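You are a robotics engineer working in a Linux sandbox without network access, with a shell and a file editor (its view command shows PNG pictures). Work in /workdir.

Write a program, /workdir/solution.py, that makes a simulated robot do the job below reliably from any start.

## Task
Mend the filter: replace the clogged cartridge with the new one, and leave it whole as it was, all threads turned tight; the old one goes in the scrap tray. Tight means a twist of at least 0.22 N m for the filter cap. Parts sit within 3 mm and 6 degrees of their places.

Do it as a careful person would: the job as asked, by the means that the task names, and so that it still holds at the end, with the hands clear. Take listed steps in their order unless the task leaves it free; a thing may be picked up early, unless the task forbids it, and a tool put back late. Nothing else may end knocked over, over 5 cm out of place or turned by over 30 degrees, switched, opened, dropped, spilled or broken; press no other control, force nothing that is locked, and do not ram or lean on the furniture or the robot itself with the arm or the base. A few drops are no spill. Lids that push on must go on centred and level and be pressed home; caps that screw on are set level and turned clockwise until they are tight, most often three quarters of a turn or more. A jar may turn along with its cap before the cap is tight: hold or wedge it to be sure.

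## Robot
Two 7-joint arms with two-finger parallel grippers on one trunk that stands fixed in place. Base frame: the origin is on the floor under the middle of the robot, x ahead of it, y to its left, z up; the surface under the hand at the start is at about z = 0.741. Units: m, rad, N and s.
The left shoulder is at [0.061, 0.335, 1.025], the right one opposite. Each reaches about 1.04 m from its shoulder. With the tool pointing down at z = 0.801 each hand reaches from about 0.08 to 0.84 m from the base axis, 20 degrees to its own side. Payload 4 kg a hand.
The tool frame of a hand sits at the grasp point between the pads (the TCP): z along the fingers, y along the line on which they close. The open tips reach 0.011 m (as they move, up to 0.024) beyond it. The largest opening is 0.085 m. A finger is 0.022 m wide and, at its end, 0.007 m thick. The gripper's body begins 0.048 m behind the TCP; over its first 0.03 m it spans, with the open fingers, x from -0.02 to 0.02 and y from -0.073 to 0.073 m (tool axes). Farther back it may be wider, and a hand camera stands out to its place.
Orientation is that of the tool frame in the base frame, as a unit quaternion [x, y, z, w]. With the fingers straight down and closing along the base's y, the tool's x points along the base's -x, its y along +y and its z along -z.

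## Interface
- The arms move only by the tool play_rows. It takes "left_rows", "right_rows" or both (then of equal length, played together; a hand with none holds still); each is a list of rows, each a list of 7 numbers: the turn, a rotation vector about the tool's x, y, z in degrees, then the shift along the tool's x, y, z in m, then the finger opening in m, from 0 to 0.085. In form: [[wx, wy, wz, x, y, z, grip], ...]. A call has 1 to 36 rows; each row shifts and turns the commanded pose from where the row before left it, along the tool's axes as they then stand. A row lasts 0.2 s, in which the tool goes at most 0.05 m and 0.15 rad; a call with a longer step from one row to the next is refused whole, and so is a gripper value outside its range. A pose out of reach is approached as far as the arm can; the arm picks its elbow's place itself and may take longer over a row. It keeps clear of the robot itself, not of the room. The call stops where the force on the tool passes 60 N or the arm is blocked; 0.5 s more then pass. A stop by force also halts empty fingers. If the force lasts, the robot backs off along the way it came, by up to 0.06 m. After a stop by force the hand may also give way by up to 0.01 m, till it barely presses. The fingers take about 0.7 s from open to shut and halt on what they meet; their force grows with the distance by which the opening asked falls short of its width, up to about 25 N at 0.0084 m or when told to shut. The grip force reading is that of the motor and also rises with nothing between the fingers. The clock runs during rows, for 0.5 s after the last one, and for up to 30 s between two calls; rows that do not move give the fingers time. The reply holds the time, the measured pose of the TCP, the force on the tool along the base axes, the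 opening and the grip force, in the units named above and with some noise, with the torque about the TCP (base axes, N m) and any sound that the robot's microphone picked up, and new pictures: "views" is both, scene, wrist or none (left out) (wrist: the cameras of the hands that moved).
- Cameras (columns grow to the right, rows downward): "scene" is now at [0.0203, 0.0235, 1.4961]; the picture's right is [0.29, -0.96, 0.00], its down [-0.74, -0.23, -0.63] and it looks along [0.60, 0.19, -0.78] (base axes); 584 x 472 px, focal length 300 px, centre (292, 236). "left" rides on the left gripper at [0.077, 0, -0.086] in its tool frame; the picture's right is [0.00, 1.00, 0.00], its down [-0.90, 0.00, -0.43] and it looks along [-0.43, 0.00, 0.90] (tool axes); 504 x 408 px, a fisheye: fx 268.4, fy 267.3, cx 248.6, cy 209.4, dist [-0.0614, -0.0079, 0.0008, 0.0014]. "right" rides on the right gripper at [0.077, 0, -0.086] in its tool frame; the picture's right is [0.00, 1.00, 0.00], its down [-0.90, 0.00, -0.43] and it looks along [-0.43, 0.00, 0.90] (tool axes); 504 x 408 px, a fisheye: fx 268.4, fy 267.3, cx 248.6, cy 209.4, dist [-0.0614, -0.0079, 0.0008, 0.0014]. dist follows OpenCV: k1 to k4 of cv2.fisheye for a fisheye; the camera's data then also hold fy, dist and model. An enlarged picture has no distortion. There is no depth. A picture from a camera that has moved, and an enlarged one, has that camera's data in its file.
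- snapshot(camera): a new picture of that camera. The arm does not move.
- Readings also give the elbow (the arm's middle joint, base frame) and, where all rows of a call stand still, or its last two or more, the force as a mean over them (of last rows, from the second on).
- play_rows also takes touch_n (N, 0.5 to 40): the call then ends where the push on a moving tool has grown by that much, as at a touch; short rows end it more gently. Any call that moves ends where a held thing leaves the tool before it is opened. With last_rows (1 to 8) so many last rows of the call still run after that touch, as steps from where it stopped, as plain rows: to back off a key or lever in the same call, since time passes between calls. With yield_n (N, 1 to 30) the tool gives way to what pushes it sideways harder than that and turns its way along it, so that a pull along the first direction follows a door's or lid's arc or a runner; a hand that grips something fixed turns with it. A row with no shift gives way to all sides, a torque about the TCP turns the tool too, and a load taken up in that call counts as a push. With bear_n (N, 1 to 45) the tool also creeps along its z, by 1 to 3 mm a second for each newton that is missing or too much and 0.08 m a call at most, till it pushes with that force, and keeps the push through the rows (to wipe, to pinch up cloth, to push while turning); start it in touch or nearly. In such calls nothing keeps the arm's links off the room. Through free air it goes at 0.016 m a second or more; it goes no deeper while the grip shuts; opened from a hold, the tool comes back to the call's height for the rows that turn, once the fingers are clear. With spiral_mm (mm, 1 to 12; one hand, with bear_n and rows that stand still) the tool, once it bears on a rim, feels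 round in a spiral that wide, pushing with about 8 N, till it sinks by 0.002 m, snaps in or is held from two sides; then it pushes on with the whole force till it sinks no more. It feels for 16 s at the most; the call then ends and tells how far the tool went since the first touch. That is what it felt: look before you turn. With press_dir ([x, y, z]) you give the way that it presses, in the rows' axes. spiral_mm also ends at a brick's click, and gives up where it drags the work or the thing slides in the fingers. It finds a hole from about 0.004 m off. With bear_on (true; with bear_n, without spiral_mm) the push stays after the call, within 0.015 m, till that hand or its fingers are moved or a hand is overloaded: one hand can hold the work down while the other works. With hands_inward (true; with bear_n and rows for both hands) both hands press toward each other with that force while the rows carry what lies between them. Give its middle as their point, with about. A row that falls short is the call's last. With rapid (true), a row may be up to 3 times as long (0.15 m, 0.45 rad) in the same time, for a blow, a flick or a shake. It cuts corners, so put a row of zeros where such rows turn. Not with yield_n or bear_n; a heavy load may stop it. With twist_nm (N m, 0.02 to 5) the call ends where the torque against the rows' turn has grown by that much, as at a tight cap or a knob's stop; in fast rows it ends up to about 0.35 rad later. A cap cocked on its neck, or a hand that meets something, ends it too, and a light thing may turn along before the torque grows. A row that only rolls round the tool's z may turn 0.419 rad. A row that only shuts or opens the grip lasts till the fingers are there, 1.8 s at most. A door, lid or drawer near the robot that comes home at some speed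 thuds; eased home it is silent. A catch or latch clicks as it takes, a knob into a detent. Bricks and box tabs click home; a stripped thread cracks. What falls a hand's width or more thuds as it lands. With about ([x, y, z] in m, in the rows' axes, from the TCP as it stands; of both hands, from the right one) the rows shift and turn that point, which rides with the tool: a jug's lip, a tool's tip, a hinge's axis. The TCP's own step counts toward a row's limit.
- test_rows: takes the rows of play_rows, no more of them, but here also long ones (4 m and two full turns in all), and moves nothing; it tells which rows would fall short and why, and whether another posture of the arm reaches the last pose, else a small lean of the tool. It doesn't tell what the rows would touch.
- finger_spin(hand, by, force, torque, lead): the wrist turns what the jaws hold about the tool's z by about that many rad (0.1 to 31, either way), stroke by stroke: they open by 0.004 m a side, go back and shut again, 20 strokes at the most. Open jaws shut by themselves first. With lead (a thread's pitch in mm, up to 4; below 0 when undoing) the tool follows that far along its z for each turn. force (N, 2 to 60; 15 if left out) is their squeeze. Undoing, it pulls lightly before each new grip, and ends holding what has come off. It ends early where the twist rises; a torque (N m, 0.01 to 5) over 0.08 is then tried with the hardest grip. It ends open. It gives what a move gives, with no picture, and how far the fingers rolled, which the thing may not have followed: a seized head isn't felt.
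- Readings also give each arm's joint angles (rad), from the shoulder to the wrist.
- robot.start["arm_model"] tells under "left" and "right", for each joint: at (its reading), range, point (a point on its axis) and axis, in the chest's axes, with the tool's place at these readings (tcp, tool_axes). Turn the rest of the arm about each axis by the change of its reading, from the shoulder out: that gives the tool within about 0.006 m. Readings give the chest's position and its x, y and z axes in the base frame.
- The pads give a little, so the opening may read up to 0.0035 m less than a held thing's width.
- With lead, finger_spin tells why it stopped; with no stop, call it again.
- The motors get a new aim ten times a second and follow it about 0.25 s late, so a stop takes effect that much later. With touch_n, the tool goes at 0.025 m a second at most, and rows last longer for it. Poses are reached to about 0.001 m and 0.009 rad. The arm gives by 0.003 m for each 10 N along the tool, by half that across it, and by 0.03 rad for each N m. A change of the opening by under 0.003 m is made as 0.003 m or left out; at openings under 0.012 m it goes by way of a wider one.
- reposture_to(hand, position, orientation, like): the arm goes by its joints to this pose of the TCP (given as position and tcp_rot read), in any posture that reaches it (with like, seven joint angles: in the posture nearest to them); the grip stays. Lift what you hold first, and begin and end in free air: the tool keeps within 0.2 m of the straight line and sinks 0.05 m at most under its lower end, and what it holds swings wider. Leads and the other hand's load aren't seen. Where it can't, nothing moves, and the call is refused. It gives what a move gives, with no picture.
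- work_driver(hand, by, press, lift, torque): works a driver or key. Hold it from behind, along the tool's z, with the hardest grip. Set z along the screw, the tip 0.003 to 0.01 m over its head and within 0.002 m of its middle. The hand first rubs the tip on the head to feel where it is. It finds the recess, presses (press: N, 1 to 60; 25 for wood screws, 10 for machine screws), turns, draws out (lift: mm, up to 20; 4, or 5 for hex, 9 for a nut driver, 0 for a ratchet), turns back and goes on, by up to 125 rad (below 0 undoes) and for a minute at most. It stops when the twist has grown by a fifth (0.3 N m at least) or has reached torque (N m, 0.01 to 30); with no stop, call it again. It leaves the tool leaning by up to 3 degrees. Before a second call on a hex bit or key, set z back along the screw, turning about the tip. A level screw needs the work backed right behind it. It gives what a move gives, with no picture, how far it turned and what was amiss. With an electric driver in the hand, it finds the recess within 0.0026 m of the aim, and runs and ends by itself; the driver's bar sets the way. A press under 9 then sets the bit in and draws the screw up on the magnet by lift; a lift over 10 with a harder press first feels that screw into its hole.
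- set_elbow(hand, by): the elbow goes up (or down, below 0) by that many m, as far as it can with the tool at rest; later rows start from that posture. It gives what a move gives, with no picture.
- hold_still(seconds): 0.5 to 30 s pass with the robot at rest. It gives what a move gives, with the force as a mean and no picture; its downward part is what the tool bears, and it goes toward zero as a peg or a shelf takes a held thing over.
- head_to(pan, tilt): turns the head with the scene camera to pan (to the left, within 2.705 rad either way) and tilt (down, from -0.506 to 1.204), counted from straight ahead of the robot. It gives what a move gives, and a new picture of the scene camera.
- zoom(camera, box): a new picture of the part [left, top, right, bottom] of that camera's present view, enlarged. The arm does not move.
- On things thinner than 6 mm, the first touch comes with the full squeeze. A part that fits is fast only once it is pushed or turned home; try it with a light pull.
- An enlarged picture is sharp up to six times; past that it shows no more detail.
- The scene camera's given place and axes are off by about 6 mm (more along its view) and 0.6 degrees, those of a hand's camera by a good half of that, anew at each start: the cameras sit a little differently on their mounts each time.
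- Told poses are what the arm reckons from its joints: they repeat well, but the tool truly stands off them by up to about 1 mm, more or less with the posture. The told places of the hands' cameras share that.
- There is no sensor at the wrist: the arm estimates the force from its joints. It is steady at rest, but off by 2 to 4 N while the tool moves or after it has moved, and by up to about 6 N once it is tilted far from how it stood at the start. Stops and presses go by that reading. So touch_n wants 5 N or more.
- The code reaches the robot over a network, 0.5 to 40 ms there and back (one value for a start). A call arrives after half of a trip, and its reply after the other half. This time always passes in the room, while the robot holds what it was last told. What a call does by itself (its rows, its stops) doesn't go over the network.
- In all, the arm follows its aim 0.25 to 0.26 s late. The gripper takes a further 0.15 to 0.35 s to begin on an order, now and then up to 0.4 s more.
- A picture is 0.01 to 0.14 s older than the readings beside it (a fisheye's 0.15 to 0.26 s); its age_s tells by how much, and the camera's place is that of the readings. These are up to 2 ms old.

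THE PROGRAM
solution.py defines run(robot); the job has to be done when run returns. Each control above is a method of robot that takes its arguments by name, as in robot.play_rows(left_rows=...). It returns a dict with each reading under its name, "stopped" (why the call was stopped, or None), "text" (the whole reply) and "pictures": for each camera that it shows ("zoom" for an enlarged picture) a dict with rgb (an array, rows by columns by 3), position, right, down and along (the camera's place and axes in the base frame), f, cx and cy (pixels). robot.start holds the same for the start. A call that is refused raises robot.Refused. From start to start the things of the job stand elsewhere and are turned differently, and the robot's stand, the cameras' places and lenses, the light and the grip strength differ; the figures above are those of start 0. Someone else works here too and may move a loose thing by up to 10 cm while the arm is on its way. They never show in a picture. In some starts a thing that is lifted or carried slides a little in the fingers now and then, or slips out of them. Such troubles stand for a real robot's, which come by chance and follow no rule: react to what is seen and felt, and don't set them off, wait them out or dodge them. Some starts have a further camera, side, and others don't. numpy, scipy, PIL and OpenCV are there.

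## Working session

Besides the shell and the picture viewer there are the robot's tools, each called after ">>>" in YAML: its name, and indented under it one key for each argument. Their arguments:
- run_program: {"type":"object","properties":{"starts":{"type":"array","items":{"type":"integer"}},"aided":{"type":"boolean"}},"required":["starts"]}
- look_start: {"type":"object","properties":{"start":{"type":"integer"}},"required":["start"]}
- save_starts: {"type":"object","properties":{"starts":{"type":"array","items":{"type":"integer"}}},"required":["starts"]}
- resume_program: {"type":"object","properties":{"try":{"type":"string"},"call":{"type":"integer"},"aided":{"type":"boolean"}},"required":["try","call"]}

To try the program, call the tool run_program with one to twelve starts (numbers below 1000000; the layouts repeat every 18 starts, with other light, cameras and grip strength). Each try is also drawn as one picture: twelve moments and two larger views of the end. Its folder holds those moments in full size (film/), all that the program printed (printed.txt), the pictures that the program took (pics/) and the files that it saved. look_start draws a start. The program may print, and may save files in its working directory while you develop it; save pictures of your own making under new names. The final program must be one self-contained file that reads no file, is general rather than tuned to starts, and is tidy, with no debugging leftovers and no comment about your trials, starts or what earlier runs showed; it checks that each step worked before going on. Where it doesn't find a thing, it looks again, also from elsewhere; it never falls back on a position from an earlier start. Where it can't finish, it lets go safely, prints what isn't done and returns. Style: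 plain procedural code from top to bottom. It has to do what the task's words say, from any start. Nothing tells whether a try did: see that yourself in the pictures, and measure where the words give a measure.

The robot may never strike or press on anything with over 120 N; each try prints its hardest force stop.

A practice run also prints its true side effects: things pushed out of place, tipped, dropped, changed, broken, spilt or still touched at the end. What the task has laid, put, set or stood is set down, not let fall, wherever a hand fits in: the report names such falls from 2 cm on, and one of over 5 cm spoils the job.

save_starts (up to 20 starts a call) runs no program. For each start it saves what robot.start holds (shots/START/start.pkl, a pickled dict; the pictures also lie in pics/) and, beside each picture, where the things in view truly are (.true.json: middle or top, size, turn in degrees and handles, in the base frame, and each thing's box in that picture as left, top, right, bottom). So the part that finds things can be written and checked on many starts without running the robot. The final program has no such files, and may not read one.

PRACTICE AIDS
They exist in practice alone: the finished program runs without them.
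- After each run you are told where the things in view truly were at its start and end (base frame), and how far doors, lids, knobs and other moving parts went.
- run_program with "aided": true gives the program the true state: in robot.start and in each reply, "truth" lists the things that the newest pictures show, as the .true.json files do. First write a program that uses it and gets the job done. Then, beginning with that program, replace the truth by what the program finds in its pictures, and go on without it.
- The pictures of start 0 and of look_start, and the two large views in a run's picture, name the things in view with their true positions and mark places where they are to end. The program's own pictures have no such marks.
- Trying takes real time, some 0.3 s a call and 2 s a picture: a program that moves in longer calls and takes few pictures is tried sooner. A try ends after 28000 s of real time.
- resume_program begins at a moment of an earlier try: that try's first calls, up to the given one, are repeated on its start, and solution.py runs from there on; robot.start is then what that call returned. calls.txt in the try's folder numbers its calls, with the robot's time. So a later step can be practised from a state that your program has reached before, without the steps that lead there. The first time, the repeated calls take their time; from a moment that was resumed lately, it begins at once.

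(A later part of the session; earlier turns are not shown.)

```bash
cd /workdir; cat runs/007*/printed.txt | cut -c1-300
```

```text
go [ 0.35 -0.45  1.08] | t 4.6 [0.3502, -0.4492, 1.0801] [-0.001, 1.0, 0.0, 0.001] F [-0.5, 0.8, -0.1] T [-0.19, -0.11, -0.14] w 0.0852 0.0 None
go [0.544 0.115 0.94 ] | t 6.7 [0.5441, 0.1147, 0.939] [0.001, 1.0, 0.001, -0.001] F [1.5, 0.0, -0.4] T [0.01, 0.19, 0.04] w 0.0852 0.0 None
     cap[0.544, 0.115, 0.881] -89 t0; bowl[0.544, 0.115, 0.832] -89 t0; clogged[0.544, 0.115, 0.828] -89 t0; new[0.57, 0.248, 0.788] -20 t0; scrap[0.536, -0.043, 0.765] -89 t0; body[0.544, 0.115, 0.817] -89 t0;
go [0.544 0.115 0.925] | t 7.8 [0.5439, 0.1159, 0.9255] [-0.175, 0.984, 0.001, -0.001] F [0.7, -0.2, -0.5] T [-0.15, 0.02, 0.01] w 0.0852 0.0 None
     cap[0.544, 0.115, 0.881] -89 t0; bowl[0.544, 0.115, 0.832] -89 t0; clogged[0.544, 0.115, 0.828] -89 t0; new[0.57, 0.248, 0.788] -20 t0; scrap[0.536, -0.043, 0.765] -89 t0; body[0.544, 0.115, 0.817] -89 t0;
go [0.544 0.115 0.897] | t 8.8 [0.5443, 0.1145, 0.8972] [-0.175, 0.985, -0.002, 0.003] F [1.7, -0.6, -0.2] T [-0.22, 0.39, 0.13] w 0.0751 0.0 None
pull | t 13.9 [0.5443, 0.1147, 0.8984] [0.985, 0.171, 0.001, 0.001] F [1.2, 0.7, -7.4] T [-0.11, 0.06, 0.14] w 0.0576 24.7 None
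pull | t 22.2 [0.5437, 0.1147, 0.8992] [0.985, 0.175, 0.001, 0.002] F [1.4, 1.6, -7.1] T [0.21, 0.1, -0.08] w 0.0576 24.6 None
pull | t 30.3 [0.5437, 0.1145, 0.8999] [0.985, 0.175, 0.002, 0.001] F [1.4, 0.8, -6.8] T [0.1, 0.08, 0.1] w 0.0576 24.5 None
pull | t 38.6 [0.5437, 0.1145, 0.9011] [0.985, 0.174, 0.002, 0.0] F [0.8, -0.3, -4.1] T [0.13, 0.22, 0.19] w 0.0576 24.4 None
pull | t 47.0 [0.5442, 0.1145, 0.9015] [0.985, 0.174, 0.001, 0.0] F [1.6, -0.3, -7.3] T [0.13, 0.18, 0.12] w 0.0576 24.7 None
pull | t 55.1 [0.5439, 0.1146, 0.9023] [0.985, 0.174, 0.002, 0.0] F [1.6, 0.7, -7.7] T [-0.12, 0.23, -0.02] w 0.0576 24.9 None
pull | t 63.5 [0.5437, 0.1145, 0.9029] [0.985, 0.174, 0.0, 0.001] F [1.1, 1.0, -7.1] T [0.16, -0.03, 0.05] w 0.0576 24.6 None
pull | t 71.8 [0.544, 0.1141, 0.9068] [0.985, 0.174, 0.001, 0.002] F [-0.6, 1.7, -1.4] T [-0.31, -0.14, -0.02] w 0.0576 24.6 None
go [0.544 0.115 0.928] | t 72.9 [0.5439, 0.116, 0.9283] [0.985, 0.174, 0.002, -0.001] F [2.3, 1.6, -1.7] T [-0.48, 0.51, -0.03] w 0.0576 24.8 None
     cap[0.544, 0.116, 0.912] -87 t0; bowl[0.544, 0.114, 0.832] -89 t0; clogged[0.544, 0.114, 0.828] -89 t0; new[0.57, 0.248, 0.788] -20 t0; scrap[0.536, -0.043, 0.765] -89 t0; body[0.544, 0.114, 0.817] -89 t0;
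go [0.414 0.035 0.928] | t 76.0 [0.4142, 0.035, 0.9277] [0.818, -0.575, 0.0, 0.001] F [2.5, -0.5, 1.3] T [0.02, 0.42, -0.02] w 0.0576 24.9 None
go [0.414 0.035 0.795] | t 79.3 [0.4137, 0.0347, 0.795] [-0.089, 0.996, 0.001, -0.003] F [0.4, -0.9, -0.1] T [0.25, 0.04, 0.06] w 0.0576 24.7 None
     cap[0.413, 0.035, 0.779] 84 t0; bowl[0.544, 0.114, 0.832] -89 t0; clogged[0.544, 0.114, 0.828] -89 t0; new[0.57, 0.248, 0.788] -20 t0; scrap[0.536, -0.043, 0.765] -89 t0; body[0.544, 0.114, 0.817] -89 t0;
go [0.414 0.035 0.77 ] | t 82.3 [0.4131, 0.0353, 0.7789] [-0.086, 0.996, -0.002, 0.003] F [-0.4, 0.1, -1.1] T [0.0, 0.01, 0.0] w 0.0576 25.0 stopped in row 12 (l
   >> ["stopped in row 12 (left hand): the force on the tool changed by as much as was asked; the commanded pose now lies on the row's line, as far along as the tool got"]
grip 0.080 | t 83.4 [0.4131, 0.0353, 0.7789] [-0.086, 0.996, -0.001, 0.003] F [0.1, 0.0, -1.5] T [-0.02, -0.01, -0.01] w 0.0801 0.0 None
go [0.414 0.035 0.83 ] | t 84.5 [0.415, 0.0347, 0.8302] [-0.085, 0.996, 0.0, -0.001] F [0.1, 1.1, -1.5] T [-0.09, 0.06, 0.02] w 0.0801 0.0 None
     cap[0.413, 0.035, 0.762] 83 t0; bowl[0.544, 0.114, 0.832] -89 t0; clogged[0.544, 0.114, 0.828] -89 t0; new[0.57, 0.248, 0.788] -20 t0; scrap[0.536, -0.043, 0.765] -89 t0; body[0.544, 0.114, 0.817] -89 t0;
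go [0.414 0.035 0.95 ] | t 85.6 [0.414, 0.0349, 0.95] [-0.091, 0.996, 0.0, 0.0] F [2.1, 1.4, -0.8] T [-0.27, 0.44, -0.06] w 0.0801 0.1 None
go [0.544 0.115 0.93 ] | t 87.0 [0.5438, 0.1151, 0.9296] [0.091, 0.987, -0.012, 0.13] F [-1.0, -0.1, -1.0] T [-0.3, -0.21, 0.0] w 0.0852 0.0 None
     cap[0.413, 0.035, 0.762] 83 t0; bowl[0.544, 0.114, 0.832] -89 t0; clogged[0.544, 0.114, 0.828] -89 t0; new[0.57, 0.248, 0.788] -20 t0; scrap[0.536, -0.043, 0.765] -89 t0; body[0.544, 0.114, 0.817] -89 t0;
go [0.544 0.115 0.86 ] | t 88.3 [0.5446, 0.1147, 0.8594] [0.086, 0.988, -0.01, 0.13] F [1.2, -0.1, 0.3] T [-0.11, 0.23, 0.04] w 0.0852 0.0 None
grip 0.000 | t 90.2 [0.5441, 0.1148, 0.8599] [0.086, 0.988, -0.01, 0.129] F [0.7, -0.2, -0.3] T [-0.09, 0.17, 0.15] w 0.0547 25.5 None
go [0.544 0.115 0.97 ] | t 92.3 [0.5432, 0.1146, 0.9705] [0.085, 0.988, -0.014, 0.131] F [0.3, -1.6, -1.9] T [0.25, 0.14, 0.02] w 0.0547 24.1 None
     cap[0.413, 0.035, 0.762] 83 t0; bowl[0.543, 0.114, 0.942] -89 t0; clogged[0.544, 0.114, 0.828] -89 t0; new[0.57, 0.248, 0.788] -20 t0; scrap[0.536, -0.043, 0.765] -89 t0; body[0.544, 0.114, 0.817] -89 t0;
go [0.414 0.145 0.97 ] | t 93.7 [0.4138, 0.1451, 0.9698] [0.086, 0.987, -0.011, 0.132] F [1.6, -1.4, -1.8] T [0.23, 0.21, 0.05] w 0.0547 24.9 None
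     cap[0.413, 0.035, 0.762] 83 t0; bowl[0.414, 0.145, 0.941] -89 t0; clogged[0.544, 0.114, 0.828] -89 t0; new[0.57, 0.248, 0.788] -20 t0; scrap[0.536, -0.043, 0.765] -89 t0; body[0.544, 0.114, 0.817] -89 t0;
go [0.414 0.145 0.835] | t 95.0 [0.4138, 0.1455, 0.8349] [0.087, 0.988, -0.01, 0.129] F [0.0, -0.8, -0.4] T [0.02, 0.07, -0.08] w 0.0547 24.5 None
     cap[0.413, 0.035, 0.762] 83 t0; bowl[0.414, 0.145, 0.806] -89 t0; clogged[0.544, 0.114, 0.828] -89 t0; new[0.57, 0.248, 0.788] -20 t0; scrap[0.536, -0.043, 0.765] -89 t0; body[0.544, 0.114, 0.817] -89 t0;
go [0.414 0.145 0.81 ] | t 97.6 [0.4143, 0.1456, 0.8201] [0.086, 0.988, -0.01, 0.129] F [2.0, 0.0, 1.1] T [-0.02, 0.37, 0.03] w 0.0547 24.8 stopped in row 10 (l
   >> ["stopped in row 10 (left hand): the force on the tool changed by as much as was asked; the commanded pose now lies on the row's line, as far along as the tool got"]
grip 0.080 | t 99.0 [0.4143, 0.1456, 0.8201] [0.086, 0.988, -0.01, 0.129] F [2.5, 0.5, 0.7] T [-0.16, 0.49, 0.0] w 0.0804 0.1 None
go [0.414 0.145 0.88 ] | t 99.9 [0.4132, 0.1449, 0.8804] [0.086, 0.988, -0.013, 0.13] F [-0.3, -1.8, -1.4] T [0.21, -0.13, -0.12] w 0.0804 0.1 None
     cap[0.413, 0.035, 0.762] 83 t0; bowl[0.414, 0.146, 0.792] -89 t0; clogged[0.544, 0.114, 0.828] -89 t0; new[0.57, 0.248, 0.788] -20 t0; scrap[0.536, -0.043, 0.765] -89 t0; body[0.544, 0.114, 0.817] -89 t0;
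go [0.414 0.145 0.95 ] | t 100.9 [0.4146, 0.145, 0.9499] [0.086, 0.988, -0.013, 0.13] F [-0.8, -0.3, -1.0] T [-0.02, -0.13, -0.05] w 0.0804 0.0 None
go [0.544 0.115 0.93 ] | t 102.3 [0.5441, 0.1151, 0.9289] [0.086, 0.988, -0.011, 0.131] F [0.1, -0.8, 0.6] T [0.03, 0.17, 0.02] w 0.0804 0.0 None
     cap[0.413, 0.035, 0.762] 83 t0; bowl[0.414, 0.146, 0.792] -89 t0; clogged[0.544, 0.114, 0.828] -89 t0; new[0.57, 0.248, 0.788] -20 t0; scrap[0.536, -0.043, 0.765] -89 t0; body[0.544, 0.114, 0.817] -89 t0;
go [0.544 0.115 0.855] | t 103.7 [0.5435, 0.1155, 0.8558] [0.087, 0.987, -0.011, 0.131] F [-0.2, 1.7, -1.9] T [-0.26, -0.01, -0.1] w 0.0653 0.0 None
grip 0.000 | t 104.9 [0.5434, 0.1151, 0.8562] [0.087, 0.987, -0.011, 0.131] F [0.6, 1.1, -0.5] T [-0.15, 0.14, -0.11] w 0.0393 25.3 None
go [0.544 0.115 0.965] | t 107.2 [0.5454, 0.115, 0.9647] [0.087, 0.987, -0.011, 0.131] F [0.4, -0.1, -2.1] T [-0.09, 0.0, -0.07] w 0.0393 25.1 None
     cap[0.413, 0.035, 0.762] 83 t0; bowl[0.414, 0.146, 0.792] -89 t0; clogged[0.546, 0.115, 0.936] -89 t0; new[0.57, 0.248, 0.788] -20 t0; scrap[0.536, -0.043, 0.765] -89 t0; body[0.544, 0.114, 0.817] -89 t0;
go [ 0.536 -0.043  0.92 ] | t 108.7 [0.5349, -0.0436, 0.9202] [0.299, 0.945, -0.04, 0.124] F [-1.3, 2.1, 0.0] T [-0.3, 0.01, 0.1] w 0.0393 24.6 None
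go [ 0.536 -0.043  0.835] | t 109.8 [0.5359, -0.0425, 0.834] [0.298, 0.946, -0.041, 0.124] F [0.4, -0.4, -0.4] T [0.06, -0.05, -0.04] w 0.0393 24.9 None
     cap[0.413, 0.035, 0.762] 83 t0; bowl[0.414, 0.146, 0.792] -89 t0; clogged[0.536, -0.043, 0.805] -114 t0; new[0.57, 0.248, 0.788] -20 t0; scrap[0.536, -0.043, 0.765] -89 t0; body[0.544, 0.114, 0.817] -89 t0;
go [ 0.536 -0.043  0.81 ] | t 112.7 [0.5362, -0.0421, 0.8205] [0.298, 0.946, -0.037, 0.121] F [-0.5, 0.3, 0.6] T [0.0, -0.21, -0.06] w 0.0393 24.8 stopped in row 11 (l
   >> ["stopped in row 11 (left hand): the force on the tool changed by as much as was asked; the commanded pose now lies on the row's line, as far along as the tool got"]
grip 0.065 | t 113.8 [0.5362, -0.0421, 0.8204] [0.298, 0.946, -0.037, 0.121] F [-0.2, -0.1, -0.1] T [0.0, -0.2, -0.06] w 0.0653 0.0 None
go [ 0.536 -0.043  0.92 ] | t 115.1 [0.535, -0.0428, 0.9201] [0.298, 0.945, -0.039, 0.127] F [0.1, 0.2, -1.2] T [-0.08, -0.01, -0.05] w 0.0653 0.1 None
     cap[0.413, 0.035, 0.762] 83 t0; bowl[0.414, 0.146, 0.792] -89 t0; clogged[0.537, -0.042, 0.792] -113 t0; new[0.57, 0.248, 0.788] -20 t0; scrap[0.537, -0.043, 0.765] -89 t0; body[0.544, 0.114, 0.817] -89 t0;
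go [0.544 0.115 0.95 ] | t 116.6 [0.5433, 0.115, 0.9492] [0.086, 0.988, -0.013, 0.131] F [0.1, -0.3, 0.1] T [-0.16, -0.01, 0.0] w 0.0852 0.1 None
     cap[0.413, 0.035, 0.762] 83 t0; bowl[0.414, 0.146, 0.792] -89 t0; clogged[0.537, -0.042, 0.792] -113 t0; new[0.57, 0.248, 0.788] -20 t0; scrap[0.537, -0.043, 0.765] -89 t0; body[0.544, 0.114, 0.817] -89 t0;
go [0.57  0.248 0.95 ] | t 118.0 [0.5698, 0.2474, 0.9506] [0.087, 0.988, -0.011, 0.13] F [-0.7, -2.2, -1.1] T [0.18, 0.01, -0.08] w 0.0852 0.0 None
     cap[0.413, 0.035, 0.762] 83 t0; bowl[0.414, 0.146, 0.792] -89 t0; clogged[0.537, -0.042, 0.792] -113 t0; new[0.57, 0.248, 0.788] -20 t0; scrap[0.537, -0.043, 0.765] -89 t0; body[0.544, 0.114, 0.817] -89 t0;
go [0.57  0.248 0.865] | t 119.2 [0.5702, 0.2488, 0.8647] [0.086, 0.988, -0.01, 0.13] F [-0.5, 0.6, -0.3] T [-0.25, -0.1, 0.06] w 0.0852 0.0 None
     cap[0.413, 0.035, 0.762] 83 t0; bowl[0.414, 0.146, 0.792] -89 t0; clogged[0.537, -0.042, 0.792] -113 t0; new[0.57, 0.248, 0.788] -20 t0; scrap[0.537, -0.043, 0.765] -89 t0; body[0.544, 0.114, 0.817] -89 t0;
go [0.57  0.248 0.865] | t 120.0 [0.57, 0.2484, 0.8648] [0.086, 0.988, -0.01, 0.13] F [-0.1, 0.2, 0.3] T [-0.19, -0.07, 0.06] w 0.0852 0.1 None
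go [0.57  0.248 0.815] | t 121.1 [0.5696, 0.2469, 0.8159] [0.086, 0.988, -0.01, 0.13] F [0.8, -0.9, -1.8] T [-0.09, 0.04, 0.13] w 0.0653 0.0 None
grip 0.000 | t 122.9 [0.5693, 0.2474, 0.8159] [0.086, 0.988, -0.01, 0.13] F [-0.2, -1.2, -0.7] T [-0.03, -0.05, 0.15] w 0.0393 24.8 None
go [0.57  0.248 0.965] | t 124.4 [0.5704, 0.2488, 0.9655] [0.085, 0.988, -0.015, 0.129] F [0.5, 0.6, -1.3] T [-0.2, -0.04, -0.14] w 0.0393 25.1 None
go [0.544 0.115 0.965] | t 125.8 [0.5445, 0.1155, 0.9645] [0.085, 0.988, -0.01, 0.131] F [-1.0, -0.5, -1.3] T [-0.03, -0.27, 0.15] w 0.0388 24.1 None
     cap[0.413, 0.035, 0.762] 83 t0; bowl[0.414, 0.146, 0.792] -89 t0; clogged[0.537, -0.042, 0.792] -113 t0; new[0.546, 0.115, 0.936] -23 t1; scrap[0.537, -0.043, 0.765] -89 t0; body[0.544, 0.114, 0.817] -89 t0;
go [0.544 0.115 0.96 ] | t 126.5 [0.543, 0.1148, 0.9596] [0.09, 0.987, -0.011, 0.13] F [-1.4, -0.2, -0.6] T [-0.06, -0.33, 0.03] w 0.0388 23.6 None
go [0.544 0.115 0.845] | t 132.8 [0.5433, 0.1149, 0.8557] [0.086, 0.988, -0.011, 0.129] F [0.3, 1.5, -0.5] T [-0.39, 0.06, -0.16] w 0.0388 23.8 stopped in row 29 (l
   >> ["stopped in row 29 (left hand): the force on the tool changed by as much as was asked; the commanded pose now lies on the row's line, as far along as the tool got"]
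     cap[0.413, 0.035, 0.762] 83 t0; bowl[0.414, 0.146, 0.792] -89 t0; clogged[0.537, -0.042, 0.792] -113 t0; new[0.545, 0.114, 0.828] -23 t0; scrap[0.537, -0.043, 0.765] -89 t0; body[0.544, 0.114, 0.817] -89 t0;
grip 0.065 | t 134.0 [0.5433, 0.1149, 0.8558] [0.086, 0.988, -0.011, 0.129] F [0.8, 1.2, -0.7] T [-0.38, 0.05, -0.16] w 0.0648 0.1 None
go [0.544 0.115 0.93 ] | t 134.9 [0.544, 0.1149, 0.9301] [0.086, 0.988, -0.011, 0.129] F [1.0, -1.0, -0.5] T [0.07, 0.08, -0.13] w 0.0848 0.1 None
     cap[0.413, 0.035, 0.762] 83 t0; bowl[0.414, 0.146, 0.792] -89 t0; clogged[0.537, -0.042, 0.792] -113 t0; new[0.545, 0.115, 0.828] -24 t0; scrap[0.537, -0.043, 0.765] -89 t0; body[0.544, 0.114, 0.817] -89 t0;
go [0.414 0.145 0.93 ] | t 136.4 [0.4141, 0.1453, 0.9296] [0.086, 0.988, -0.011, 0.131] F [1.8, -1.4, 2.4] T [0.13, 0.27, 0.03] w 0.0848 0.0 None
     cap[0.413, 0.035, 0.762] 83 t0; bowl[0.414, 0.146, 0.792] -89 t0; clogged[0.537, -0.042, 0.792] -113 t0; new[0.545, 0.115, 0.828] -24 t0; scrap[0.537, -0.043, 0.765] -89 t0; body[0.544, 0.114, 0.817] -89 t0;
go [0.414 0.146 0.88 ] | t 137.4 [0.4145, 0.1456, 0.8801] [0.086, 0.988, -0.011, 0.129] F [-0.1, -0.6, -1.3] T [-0.04, -0.18, 0.04] w 0.0848 0.1 None
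go [0.414 0.146 0.82 ] | t 138.7 [0.4138, 0.1463, 0.8196] [0.089, 0.987, -0.014, 0.13] F [-0.1, 0.1, -1.3] T [-0.18, -0.2, 0.01] w 0.0848 0.1 None
grip 0.000 | t 140.5 [0.414, 0.1465, 0.82] [0.089, 0.987, -0.014, 0.13] F [-0.1, 0.0, 1.3] T [0.01, -0.02, -0.02] w 0.0547 24.8 None
go [0.414 0.146 0.97 ] | t 141.9 [0.4129, 0.1456, 0.9701] [0.086, 0.987, -0.009, 0.133] F [-0.4, 0.2, -1.2] T [-0.17, -0.07, -0.01] w 0.0547 25.0 None
go [0.544 0.115 0.97 ] | t 143.2 [0.5449, 0.1145, 0.9691] [0.085, 0.988, -0.015, 0.129] F [0.7, -3.8, -1.9] T [0.37, 0.02, 0.16] w 0.0547 24.3 None
     cap[0.413, 0.035, 0.762] 83 t0; bowl[0.545, 0.114, 0.936] -89 t1; clogged[0.537, -0.042, 0.792] -113 t0; new[0.545, 0.115, 0.828] -24 t0; scrap[0.537, -0.043, 0.765] -89 t0; body[0.544, 0.114, 0.817] -89 t0;
go [0.544 0.115 0.85 ] | t 149.4 [0.5427, 0.1146, 0.866] [0.086, 0.988, -0.01, 0.128] F [1.9, 0.3, 0.3] T [-0.11, 0.11, 0.06] w 0.0547 25.2 stopped in row 28 (l
   >> ["stopped in row 28 (left hand): the force on the tool changed by as much as was asked; the commanded pose now lies on the row's line, as far along as the tool got"]
     cap[0.413, 0.035, 0.762] 83 t0; bowl[0.542, 0.115, 0.832] -89 t1; clogged[0.537, -0.042, 0.792] -113 t0; new[0.545, 0.115, 0.828] -24 t0; scrap[0.537, -0.043, 0.765] -89 t0; body[0.544, 0.114, 0.817] -89 t0;
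grip 0.080 | t 150.7 [0.5425, 0.1156, 0.866] [0.086, 0.988, -0.01, 0.128] F [1.6, 0.6, -0.5] T [-0.17, 0.14, 0.01] w 0.0804 0.1 None
go [0.544 0.115 0.93 ] | t 151.6 [0.5437, 0.1144, 0.9305] [0.091, 0.987, -0.011, 0.131] F [-1.0, 0.2, -1.6] T [0.03, -0.26, -0.06] w 0.0804 0.1 None
     cap[0.413, 0.035, 0.762] 83 t0; bowl[0.544, 0.115, 0.832] -89 t0; clogged[0.537, -0.042, 0.792] -113 t0; new[0.545, 0.115, 0.828] -24 t0; scrap[0.537, -0.043, 0.765] -89 t0; body[0.544, 0.114, 0.817] -89 t0;
go [0.414 0.035 0.93 ] | t 153.1 [0.4134, 0.0348, 0.9299] [-0.089, 0.996, -0.003, 0.0] F [1.8, 0.1, -1.0] T [0.0, 0.35, 0.03] w 0.0804 0.0 None
     cap[0.413, 0.035, 0.762] 83 t0; bowl[0.544, 0.115, 0.832] -89 t0; clogged[0.537, -0.042, 0.792] -113 t0; new[0.545, 0.115, 0.828] -24 t0; scrap[0.537, -0.043, 0.765] -89 t0; body[0.544, 0.114, 0.817] -89 t0;
go [0.413 0.035 0.82 ] | t 154.4 [0.4131, 0.0349, 0.8197] [-0.089, 0.996, 0.004, 0.0] F [1.8, 1.1, -0.8] T [-0.33, 0.31, 0.05] w 0.0804 0.1 None
go [0.413 0.035 0.778] | t 155.5 [0.4129, 0.0346, 0.7781] [-0.085, 0.996, -0.002, -0.003] F [2.1, 1.2, -0.2] T [-0.22, 0.15, 0.09] w 0.0804 0.0 None
< truncated lines 94-538 >
...1] T [-0.2, 0.15, 0.03] w 0.0572 26.4 None
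     cap[0.303, -0.128, 0.779] 87 t1; bowl[0.434, -0.049, 0.832] -88 t0; clogged[0.434, -0.049, 0.828] -88 t0; new[0.479, 0.139, 0.788] -103 t0; scrap[0.431, -0.207, 0.765] -88 t0; body[0.434, -0.049, 0.818] -88 t0;
go [ 0.304 -0.129  0.77 ] | t 79.4 [0.3039, -0.1289, 0.7793] [-0.084, 0.996, 0.0, 0.001] F [0.6, -0.7, 1.2] T [-0.06, 0.1, 0.13] w 0.0572 26.4 stopped in row 12 (l
   >> ["stopped in row 12 (left hand): the force on the tool changed by as much as was asked; the commanded pose now lies on the row's line, as far along as the tool got"]
grip 0.080 | t 80.5 [0.3038, -0.1289, 0.7793] [-0.084, 0.996, 0.0, 0.001] F [0.6, -1.1, 0.6] T [-0.01, 0.07, 0.13] w 0.0799 0.0 None
go [ 0.304 -0.129  0.83 ] | t 81.4 [0.3042, -0.1296, 0.8308] [-0.088, 0.996, 0.001, 0.001] F [0.6, 0.0, -1.3] T [-0.14, 0.23, -0.05] w 0.0799 0.1 None
     cap[0.304, -0.129, 0.763] 86 t0; bowl[0.434, -0.049, 0.832] -88 t0; clogged[0.434, -0.049, 0.828] -88 t0; new[0.479, 0.139, 0.788] -103 t0; scrap[0.431, -0.207, 0.765] -88 t0; body[0.434, -0.049, 0.818] -88 t0;
go [ 0.304 -0.129  0.95 ] | t 82.6 [0.304, -0.1284, 0.9498] [-0.088, 0.996, 0.001, 0.001] F [-0.7, -1.0, 0.4] T [0.04, -0.02, -0.02] w 0.0799 0.0 None
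go [ 0.434 -0.049  0.93 ] | t 84.0 [0.4348, -0.0497, 0.9281] [0.089, 0.988, -0.013, 0.128] F [0.5, -0.5, -0.2] T [-0.06, 0.03, 0.07] w 0.085 0.0 None
     cap[0.304, -0.129, 0.763] 86 t0; bowl[0.434, -0.049, 0.832] -88 t0; clogged[0.434, -0.049, 0.828] -88 t0; new[0.479, 0.139, 0.788] -103 t0; scrap[0.431, -0.207, 0.765] -88 t0; body[0.434, -0.049, 0.818] -88 t0;
go [ 0.434 -0.049  0.86 ] | t 85.3 [0.4337, -0.0491, 0.8601] [0.083, 0.988, -0.01, 0.133] F [0.2, 0.1, 0.0] T [-0.07, 0.17, 0.1] w 0.085 0.1 None
grip 0.000 | t 87.1 [0.4337, -0.0491, 0.8604] [0.083, 0.988, -0.01, 0.133] F [0.7, 0.1, -0.4] T [-0.04, 0.23, 0.11] w 0.0547 27.1 None
go [ 0.434 -0.049  0.97 ] | t 89.2 [0.4339, -0.0488, 0.9702] [0.087, 0.988, -0.012, 0.129] F [1.1, -1.8, -1.8] T [0.18, 0.07, 0.09] w 0.0547 26.0 None
     cap[0.304, -0.129, 0.763] 86 t0; bowl[0.434, -0.049, 0.942] -88 t0; clogged[0.434, -0.049, 0.828] -88 t0; new[0.479, 0.139, 0.788] -103 t0; scrap[0.431, -0.207, 0.765] -88 t0; body[0.434, -0.049, 0.818] -88 t0;
go [ 0.304 -0.019  0.97 ] | t 90.7 [0.3043, -0.0181, 0.9696] [0.087, 0.988, -0.012, 0.129] F [-1.0, -0.7, -1.3] T [0.13, -0.23, 0.04] w 0.0547 26.5 None
     cap[0.304, -0.129, 0.763] 86 t0; bowl[0.305, -0.018, 0.942] -88 t0; clogged[0.434, -0.049, 0.828] -88 t0; new[0.479, 0.139, 0.788] -103 t0; scrap[0.431, -0.207, 0.765] -88 t0; body[0.434, -0.049, 0.818] -88 t0;
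go [ 0.304 -0.019  0.835] | t 92.0 [0.3039, -0.0191, 0.8352] [0.087, 0.988, -0.012, 0.129] F [0.6, -1.1, -0.9] T [0.05, 0.04, 0.21] w 0.0547 27.1 None
     cap[0.304, -0.129, 0.763] 86 t0; bowl[0.304, -0.019, 0.807] -88 t0; clogged[0.434, -0.049, 0.828] -88 t0; new[0.479, 0.139, 0.788] -103 t0; scrap[0.431, -0.207, 0.765] -88 t0; body[0.434, -0.049, 0.818] -88 t0;
go [ 0.304 -0.019  0.81 ] | t 94.5 [0.3038, -0.0193, 0.8207] [0.087, 0.988, -0.012, 0.13] F [0.4, -0.7, 0.0] T [0.04, 0.07, 0.13] w 0.0547 27.0 stopped in row 10 (l
   >> ["stopped in row 10 (left hand): the force on the tool changed by as much as was asked; the commanded pose now lies on the row's line, as far along as the tool got"]
grip 0.080 | t 95.8 [0.3038, -0.0193, 0.8207] [0.087, 0.988, -0.011, 0.13] F [0.6, -1.1, -0.3] T [0.05, 0.08, 0.12] w 0.0803 0.1 None
go [ 0.304 -0.019  0.88 ] | t 96.7 [0.3036, -0.0195, 0.8806] [0.087, 0.988, -0.011, 0.13] F [0.3, 0.5, -0.3] T [-0.2, 0.01, -0.06] w 0.0803 0.0 None
     cap[0.304, -0.129, 0.763] 86 t0; bowl[0.304, -0.019, 0.792] -88 t0; clogged[0.434, -0.049, 0.828] -88 t0; new[0.479, 0.139, 0.788] -103 t0; scrap[0.431, -0.207, 0.765] -88 t0; body[0.434, -0.049, 0.818] -88 t0;
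go [ 0.304 -0.019  0.95 ] | t 97.7 [0.3043, -0.0185, 0.9494] [0.086, 0.988, -0.011, 0.13] F [0.8, -0.6, -0.1] T [0.04, 0.08, 0.07] w 0.0803 0.0 None
go [ 0.434 -0.049  0.93 ] | t 99.1 [0.4348, -0.049, 0.9297] [0.086, 0.988, -0.01, 0.129] F [-0.8, -0.3, 0.8] T [-0.31, -0.06, 0.07] w 0.0803 0.1 None
     cap[0.304, -0.129, 0.763] 86 t0; bowl[0.304, -0.019, 0.792] -88 t0; clogged[0.434, -0.049, 0.828] -88 t0; new[0.479, 0.139, 0.788] -103 t0; scrap[0.431, -0.207, 0.765] -88 t0; body[0.434, -0.049, 0.818] -88 t0;
go [ 0.434 -0.049  0.855] | t 100.6 [0.4334, -0.0496, 0.8552] [0.086, 0.987, -0.014, 0.134] F [1.3, -0.4, 0.1] T [-0.05, 0.19, 0.05] w 0.0652 0.0 None
grip 0.000 | t 101.7 [0.4334, -0.0495, 0.8553] [0.086, 0.987, -0.014, 0.134] F [0.3, 0.1, -0.3] T [-0.11, 0.04, 0.01] w 0.0389 27.3 None
go [ 0.434 -0.049  0.965] | t 103.8 [0.4347, -0.0496, 0.9654] [0.087, 0.988, -0.01, 0.129] F [0.2, -1.2, -1.1] T [0.0, 0.05, -0.08] w 0.0389 27.0 None
     cap[0.304, -0.129, 0.763] 86 t0; bowl[0.304, -0.019, 0.792] -88 t0; clogged[0.435, -0.05, 0.939] -87 t1; new[0.479, 0.139, 0.788] -103 t0; scrap[0.431, -0.207, 0.765] -88 t0; body[0.434, -0.049, 0.818] -88 t0;
go [ 0.431 -0.207  0.92 ] | t 105.3 [0.4313, -0.2071, 0.9195] [0.298, 0.946, -0.039, 0.122] F [-1.6, 0.7, -0.6] T [-0.26, -0.36, 0.12] w 0.0389 27.0 None
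go [ 0.431 -0.207  0.835] | t 106.4 [0.4303, -0.2071, 0.835] [0.297, 0.945, -0.04, 0.127] F [0.5, 0.1, -1.0] T [0.04, 0.12, -0.01] w 0.0389 26.7 None
     cap[0.304, -0.129, 0.763] 86 t0; bowl[0.304, -0.019, 0.792] -88 t0; clogged[0.431, -0.208, 0.808] -112 t0; new[0.479, 0.139, 0.788] -103 t0; scrap[0.431, -0.207, 0.765] -88 t0; body[0.434, -0.049, 0.818] -88 t0;
go [ 0.431 -0.207  0.81 ] | t 109.3 [0.4305, -0.2075, 0.8192] [0.298, 0.945, -0.04, 0.126] F [-0.1, -0.6, 1.4] T [-0.06, 0.04, -0.02] w 0.0389 26.9 stopped in row 12 (l
   >> ["stopped in row 12 (left hand): the force on the tool changed by as much as was asked; the commanded pose now lies on the row's line, as far along as the tool got"]
grip 0.065 | t 110.7 [0.4306, -0.2075, 0.8192] [0.297, 0.946, -0.04, 0.126] F [0.1, -0.8, 1.0] T [-0.04, 0.05, -0.01] w 0.0652 0.0 None
go [ 0.431 -0.207  0.92 ] | t 112.5 [0.4315, -0.2072, 0.9191] [0.302, 0.944, -0.038, 0.125] F [0.7, 0.6, 0.3] T [-0.11, 0.17, -0.04] w 0.0648 0.2 None
     cap[0.304, -0.129, 0.763] 86 t0; bowl[0.304, -0.019, 0.792] -88 t0; clogged[0.431, -0.208, 0.792] -112 t0; new[0.479, 0.139, 0.788] -103 t0; scrap[0.431, -0.207, 0.765] -88 t0; body[0.434, -0.049, 0.818] -88 t0;
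go [ 0.434 -0.049  0.95 ] | t 114.0 [0.4329, -0.0483, 0.9507] [0.084, 0.988, -0.012, 0.128] F [2.5, -0.9, 0.0] T [0.03, 0.27, 0.03] w 0.085 0.1 None
     cap[0.304, -0.129, 0.763] 86 t0; bowl[0.304, -0.019, 0.792] -88 t0; clogged[0.431, -0.208, 0.792] -112 t0; new[0.479, 0.139, 0.788] -103 t0; scrap[0.431, -0.207, 0.765] -88 t0; body[0.434, -0.049, 0.818] -88 t0;
go [0.479 0.139 0.95 ] | t 116.3 [0.4806, 0.1378, 0.9495] [0.086, 0.988, -0.01, 0.128] F [0.0, -0.7, -0.8] T [-0.04, -0.12, 0.0] w 0.085 0.0 None
     cap[0.304, -0.129, 0.763] 86 t0; bowl[0.304, -0.019, 0.792] -88 t0; clogged[0.431, -0.208, 0.792] -112 t0; new[0.479, 0.139, 0.788] -103 t0; scrap[0.431, -0.207, 0.765] -88 t0; body[0.434, -0.049, 0.818] -88 t0;
go [0.479 0.139 0.865] | t 117.6 [0.479, 0.1388, 0.8653] [0.086, 0.988, -0.01, 0.13] F [0.3, -0.1, -1.2] T [-0.13, 0.1, 0.01] w 0.085 0.1 None
     cap[0.304, -0.129, 0.763] 86 t0; bowl[0.304, -0.019, 0.792] -88 t0; clogged[0.431, -0.208, 0.792] -112 t0; new[0.479, 0.139, 0.788] -103 t0; scrap[0.431, -0.207, 0.765] -88 t0; body[0.434, -0.049, 0.818] -88 t0;
go [0.479 0.139 0.865] | t 118.5 [0.4792, 0.1399, 0.8651] [0.09, 0.987, -0.015, 0.131] F [0.9, -1.1, 0.8] T [0.08, 0.2, -0.01] w 0.085 0.0 None
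go [0.479 0.139 0.815] | t 119.7 [0.479, 0.1384, 0.8149] [0.086, 0.988, -0.01, 0.131] F [1.0, -1.3, 0.5] T [0.0, 0.12, 0.14] w 0.0648 0.1 None
grip 0.000 | t 121.5 [0.479, 0.1385, 0.8151] [0.086, 0.988, -0.01, 0.131] F [1.1, -0.9, 0.5] T [-0.1, 0.16, 0.08] w 0.04 26.4 None
go [0.479 0.139 0.965] | t 123.0 [0.4786, 0.1394, 0.9648] [0.086, 0.987, -0.01, 0.132] F [0.3, -0.5, -1.8] T [-0.02, 0.13, -0.02] w 0.04 27.0 None
go [ 0.434 -0.049  0.965] | t 125.2 [0.4341, -0.0484, 0.966] [0.086, 0.988, -0.012, 0.127] F [0.5, -0.3, -1.1] T [-0.13, 0.15, 0.06] w 0.04 26.7 None
     cap[0.304, -0.129, 0.763] 86 t0; bowl[0.304, -0.019, 0.792] -88 t0; clogged[0.431, -0.208, 0.792] -112 t0; new[0.433, -0.049, 0.939] -103 t1; scrap[0.431, -0.207, 0.765] -88 t0; body[0.434, -0.049, 0.818] -88 t0;
go [ 0.434 -0.049  0.96 ] | t 126.0 [0.4343, -0.049, 0.9594] [0.086, 0.987, -0.012, 0.133] F [0.9, -1.1, -0.7] T [0.15, 0.13, 0.15] w 0.04 26.4 None
go [ 0.434 -0.049  0.845] | t 132.3 [0.4344, -0.0491, 0.8551] [0.085, 0.988, -0.012, 0.128] F [0.4, -0.7, 0.5] T [0.05, 0.01, 0.08] w 0.04 26.8 stopped in row 29 (l
   >> ["stopped in row 29 (left hand): the force on the tool changed by as much as was asked; the commanded pose now lies on the row's line, as far along as the tool got"]
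     cap[0.304, -0.129, 0.763] 86 t0; bowl[0.304, -0.019, 0.792] -88 t0; clogged[0.431, -0.208, 0.792] -112 t0; new[0.434, -0.049, 0.829] -103 t0; scrap[0.431, -0.207, 0.765] -88 t0; body[0.434, -0.049, 0.818] -88 t0;
grip 0.065 | t 133.4 [0.4344, -0.0491, 0.8551] [0.085, 0.988, -0.012, 0.128] F [0.7, -0.7, 0.3] T [0.07, 0.04, 0.07] w 0.0648 0.1 None
go [ 0.434 -0.049  0.93 ] | t 135.1 [0.434, -0.0498, 0.929] [0.086, 0.988, -0.01, 0.13] F [-0.1, -0.4, -0.7] T [-0.12, -0.01, -0.01] w 0.085 0.0 None
     cap[0.304, -0.129, 0.763] 86 t0; bowl[0.304, -0.019, 0.792] -88 t0; clogged[0.431, -0.208, 0.792] -112 t0; new[0.434, -0.049, 0.828] -103 t0; scrap[0.431, -0.207, 0.765] -88 t0; body[0.434, -0.049, 0.818] -88 t0;
go [ 0.304 -0.019  0.93 ] | t 136.4 [0.3033, -0.0184, 0.9305] [0.086, 0.987, -0.012, 0.134] F [0.9, -0.4, 0.2] T [0.07, -0.02, 0.09] w 0.085 0.2 None
     cap[0.304, -0.129, 0.763] 86 t0; bowl[0.304, -0.019, 0.792] -88 t0; clogged[0.431, -0.208, 0.792] -112 t0; new[0.434, -0.049, 0.828] -103 t0; scrap[0.431, -0.207, 0.765] -88 t0; body[0.434, -0.049, 0.818] -88 t0;
go [ 0.304 -0.019  0.88 ] | t 137.3 [0.3039, -0.0188, 0.8795] [0.09, 0.988, -0.011, 0.126] F [0.2, -1.0, -0.2] T [0.05, -0.04, 0.06] w 0.085 0.0 None
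go [ 0.304 -0.019  0.82 ] | t 138.5 [0.3043, -0.0188, 0.8206] [0.085, 0.988, -0.01, 0.13] F [-0.5, -0.4, 0.1] T [-0.08, -0.03, 0.02] w 0.085 0.1 None
grip 0.000 | t 140.3 [0.3042, -0.0189, 0.8208] [0.085, 0.988, -0.01, 0.13] F [0.0, 0.3, 0.6] T [-0.17, 0.1, 0.0] w 0.0547 26.4 None
go [ 0.304 -0.019  0.97 ] | t 141.6 [0.3034, -0.0186, 0.9697] [0.085, 0.988, -0.013, 0.132] F [1.0, 0.5, -0.3] T [-0.08, 0.13, -0.01] w 0.0547 26.7 None
go [ 0.434 -0.049  0.97 ] | t 143.7 [0.4332, -0.0492, 0.9705] [0.09, 0.987, -0.013, 0.131] F [-0.7, -0.2, -0.8] T [-0.07, -0.21, 0.02] w 0.0547 26.8 None
     cap[0.304, -0.129, 0.763] 86 t0; bowl[0.433, -0.049, 0.942] -89 t0; clogged[0.431, -0.208, 0.792] -112 t0; new[0.434, -0.049, 0.828] -103 t0; scrap[0.431, -0.207, 0.765] -88 t0; body[0.434, -0.049, 0.818] -88 t0;
go [ 0.434 -0.049  0.85 ] | t 150.3 [0.434, -0.0496, 0.8605] [0.085, 0.988, -0.011, 0.13] F [-0.3, -1.3, 1.1] T [0.1, -0.06, 0.13] w 0.0547 26.6 stopped in row 30 (l
   >> ["stopped in row 30 (left hand): the force on the tool changed by as much as was asked; the commanded pose now lies on the row's line, as far along as the tool got"]
     cap[0.304, -0.129, 0.763] 86 t0; bowl[0.434, -0.05, 0.833] -88 t0; clogged[0.431, -0.208, 0.792] -112 t0; new[0.434, -0.049, 0.828] -103 t0; scrap[0.431, -0.207, 0.765] -88 t0; body[0.434, -0.049, 0.818] -88 t0;
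grip 0.080 | t 151.6 [0.4341, -0.0496, 0.8605] [0.085, 0.988, -0.011, 0.13] F [0.0, -1.4, 0.3] T [0.06, -0.05, 0.12] w 0.0803 0.0 None
go [ 0.434 -0.049  0.93 ] | t 153.3 [0.4348, -0.0491, 0.9293] [0.085, 0.988, -0.011, 0.13] F [0.5, 0.4, -1.1] T [-0.18, 0.01, 0.14] w 0.0799 0.1 None
     cap[0.304, -0.129, 0.763] 86 t0; bowl[0.434, -0.05, 0.832] -88 t0; clogged[0.431, -0.208, 0.792] -112 t0; new[0.434, -0.049, 0.828] -103 t0; scrap[0.431, -0.207, 0.765] -88 t0; body[0.434, -0.049, 0.818] -88 t0;
go [ 0.304 -0.129  0.93 ] | t 155.3 [0.3034, -0.1283, 0.9307] [-0.086, 0.996, 0.001, -0.001] F [-0.2, -1.2, -0.1] T [0.05, 0.02, 0.1] w 0.0803 0.0 None
     cap[0.304, -0.129, 0.763] 86 t0; bowl[0.434, -0.05, 0.832] -88 t0; clogged[0.431, -0.208, 0.792] -112 t0; new[0.434, -0.049, 0.828] -103 t0; scrap[0.431, -0.207, 0.765] -88 t0; body[0.434, -0.049, 0.818] -88 t0;
go [ 0.304 -0.129  0.82 ] | t 156.5 [0.3046, -0.1289, 0.8199] [-0.086, 0.996, -0.001, 0.002] F [-0.7, 0.3, 0.0] T [-0.15, -0.11, 0.02] w 0.0803 0.1 None
go [ 0.304 -0.129  0.778] | t 157.7 [0.3043, -0.1291, 0.7773] [-0.086, 0.996, 0.0, 0.002] F [0.1, 0.2, 2.2] T [-0.08, 0.04, 0.19] w 0.0799 0.1 None
grip 0.000 | t 159.5 [0.3041, -0.1288, 0.7778] [-0.086, 0.996, 0.0, -0.001] F [0.7, -1.3, 0.3] T [0.1, 0.1, -0.01] w 0.0572 26.7 None
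go [ 0.304 -0.129  0.928] | t 162.8 [0.3038, -0.1293, 0.9283] [0.82, -0.572, -0.001, -0.001] F [-0.4, -0.8, -0.6] T [-0.05, 0.13, -0.06] w 0.0572 26.7 None
go [ 0.434 -0.049  0.928] | t 166.7 [0.434, -0.0491, 0.9273] [0.985, 0.174, 0.001, 0.001] F [0.3, -0.5, -0.3] T [-0.05, -0.02, 0.04] w 0.0572 26.4 None
     cap[0.433, -0.049, 0.913] -84 t0; bowl[0.434, -0.05, 0.832] -88 t0; clogged[0.431, -0.208, 0.792] -112 t0; new[0.434, -0.049, 0.828] -103 t0; scrap[0.431, -0.207, 0.765] -88 t0; body[0.434, -0.049, 0.818] -88 t0;
go [ 0.434 -0.049  0.89 ] | t 170.4 [0.4348, -0.0491, 0.903] [0.985, 0.174, 0.001, 0.0] F [1.1, 0.1, -1.2] T [-0.1, 0.12, 0.18] w 0.0572 26.7 stopped in row 16 (l
   >> ["stopped in row 16 (left hand): the force on the tool changed by as much as was asked; the commanded pose now lies on the row's line, as far along as the tool got"]
     cap[0.434, -0.049, 0.888] -84 t0; bowl[0.434, -0.05, 0.832] -88 t0; clogged[0.431, -0.208, 0.792] -112 t0; new[0.434, -0.049, 0.828] -103 t0; scrap[0.431, -0.207, 0.765] -88 t0; body[0.434, -0.049, 0.818] -88 t0;
screw | t 174.7 [0.4342, -0.0493, 0.902] [-0.172, 0.985, 0.001, 0.001] F [4.3, -2.7, -1.1] T [0.05, 0.21, 0.26] w 0.0572 26.4 None
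     cap[0.434, -0.049, 0.887] 96 t0; body[0.434, -0.049, 0.818] -88 t0; bowl[0.433, -0.05, 0.832] -88 t0;
screw | t 184.2 [0.435, -0.0489, 0.9017] [-0.173, 0.985, 0.001, 0.001] F [2.5, 2.2, 0.6] T [-0.28, -0.02, 0.03] w 0.0572 26.4 None
     cap[0.434, -0.049, 0.887] -84 t0; body[0.434, -0.049, 0.818] -88 t0; bowl[0.433, -0.05, 0.833] -88 t0;
screw | t 190.2 [0.4339, -0.0491, 0.903] [0.999, -0.038, 0.001, -0.001] F [-0.2, 0.2, 1.1] T [-0.18, -0.03, 0.18] w 0.0572 26.6 stopped in row 4 (le
   >> ['stopped in row 4 (left hand): the torque grew by the amount asked; the commanded pose is now the measured one']
grip 0.080 | t 191.5 [0.4339, -0.0491, 0.903] [0.999, -0.038, 0.001, -0.001] F [0.0, 0.2, 1.2] T [-0.16, -0.03, 0.23] w 0.0799 0.2 None
go [ 0.434 -0.049  0.93 ] | t 192.3 [0.4342, -0.0489, 0.9302] [0.999, -0.038, 0.001, 0.0] F [-0.2, -0.2, -1.0] T [-0.04, -0.06, -0.14] w 0.0799 0.0 None
```

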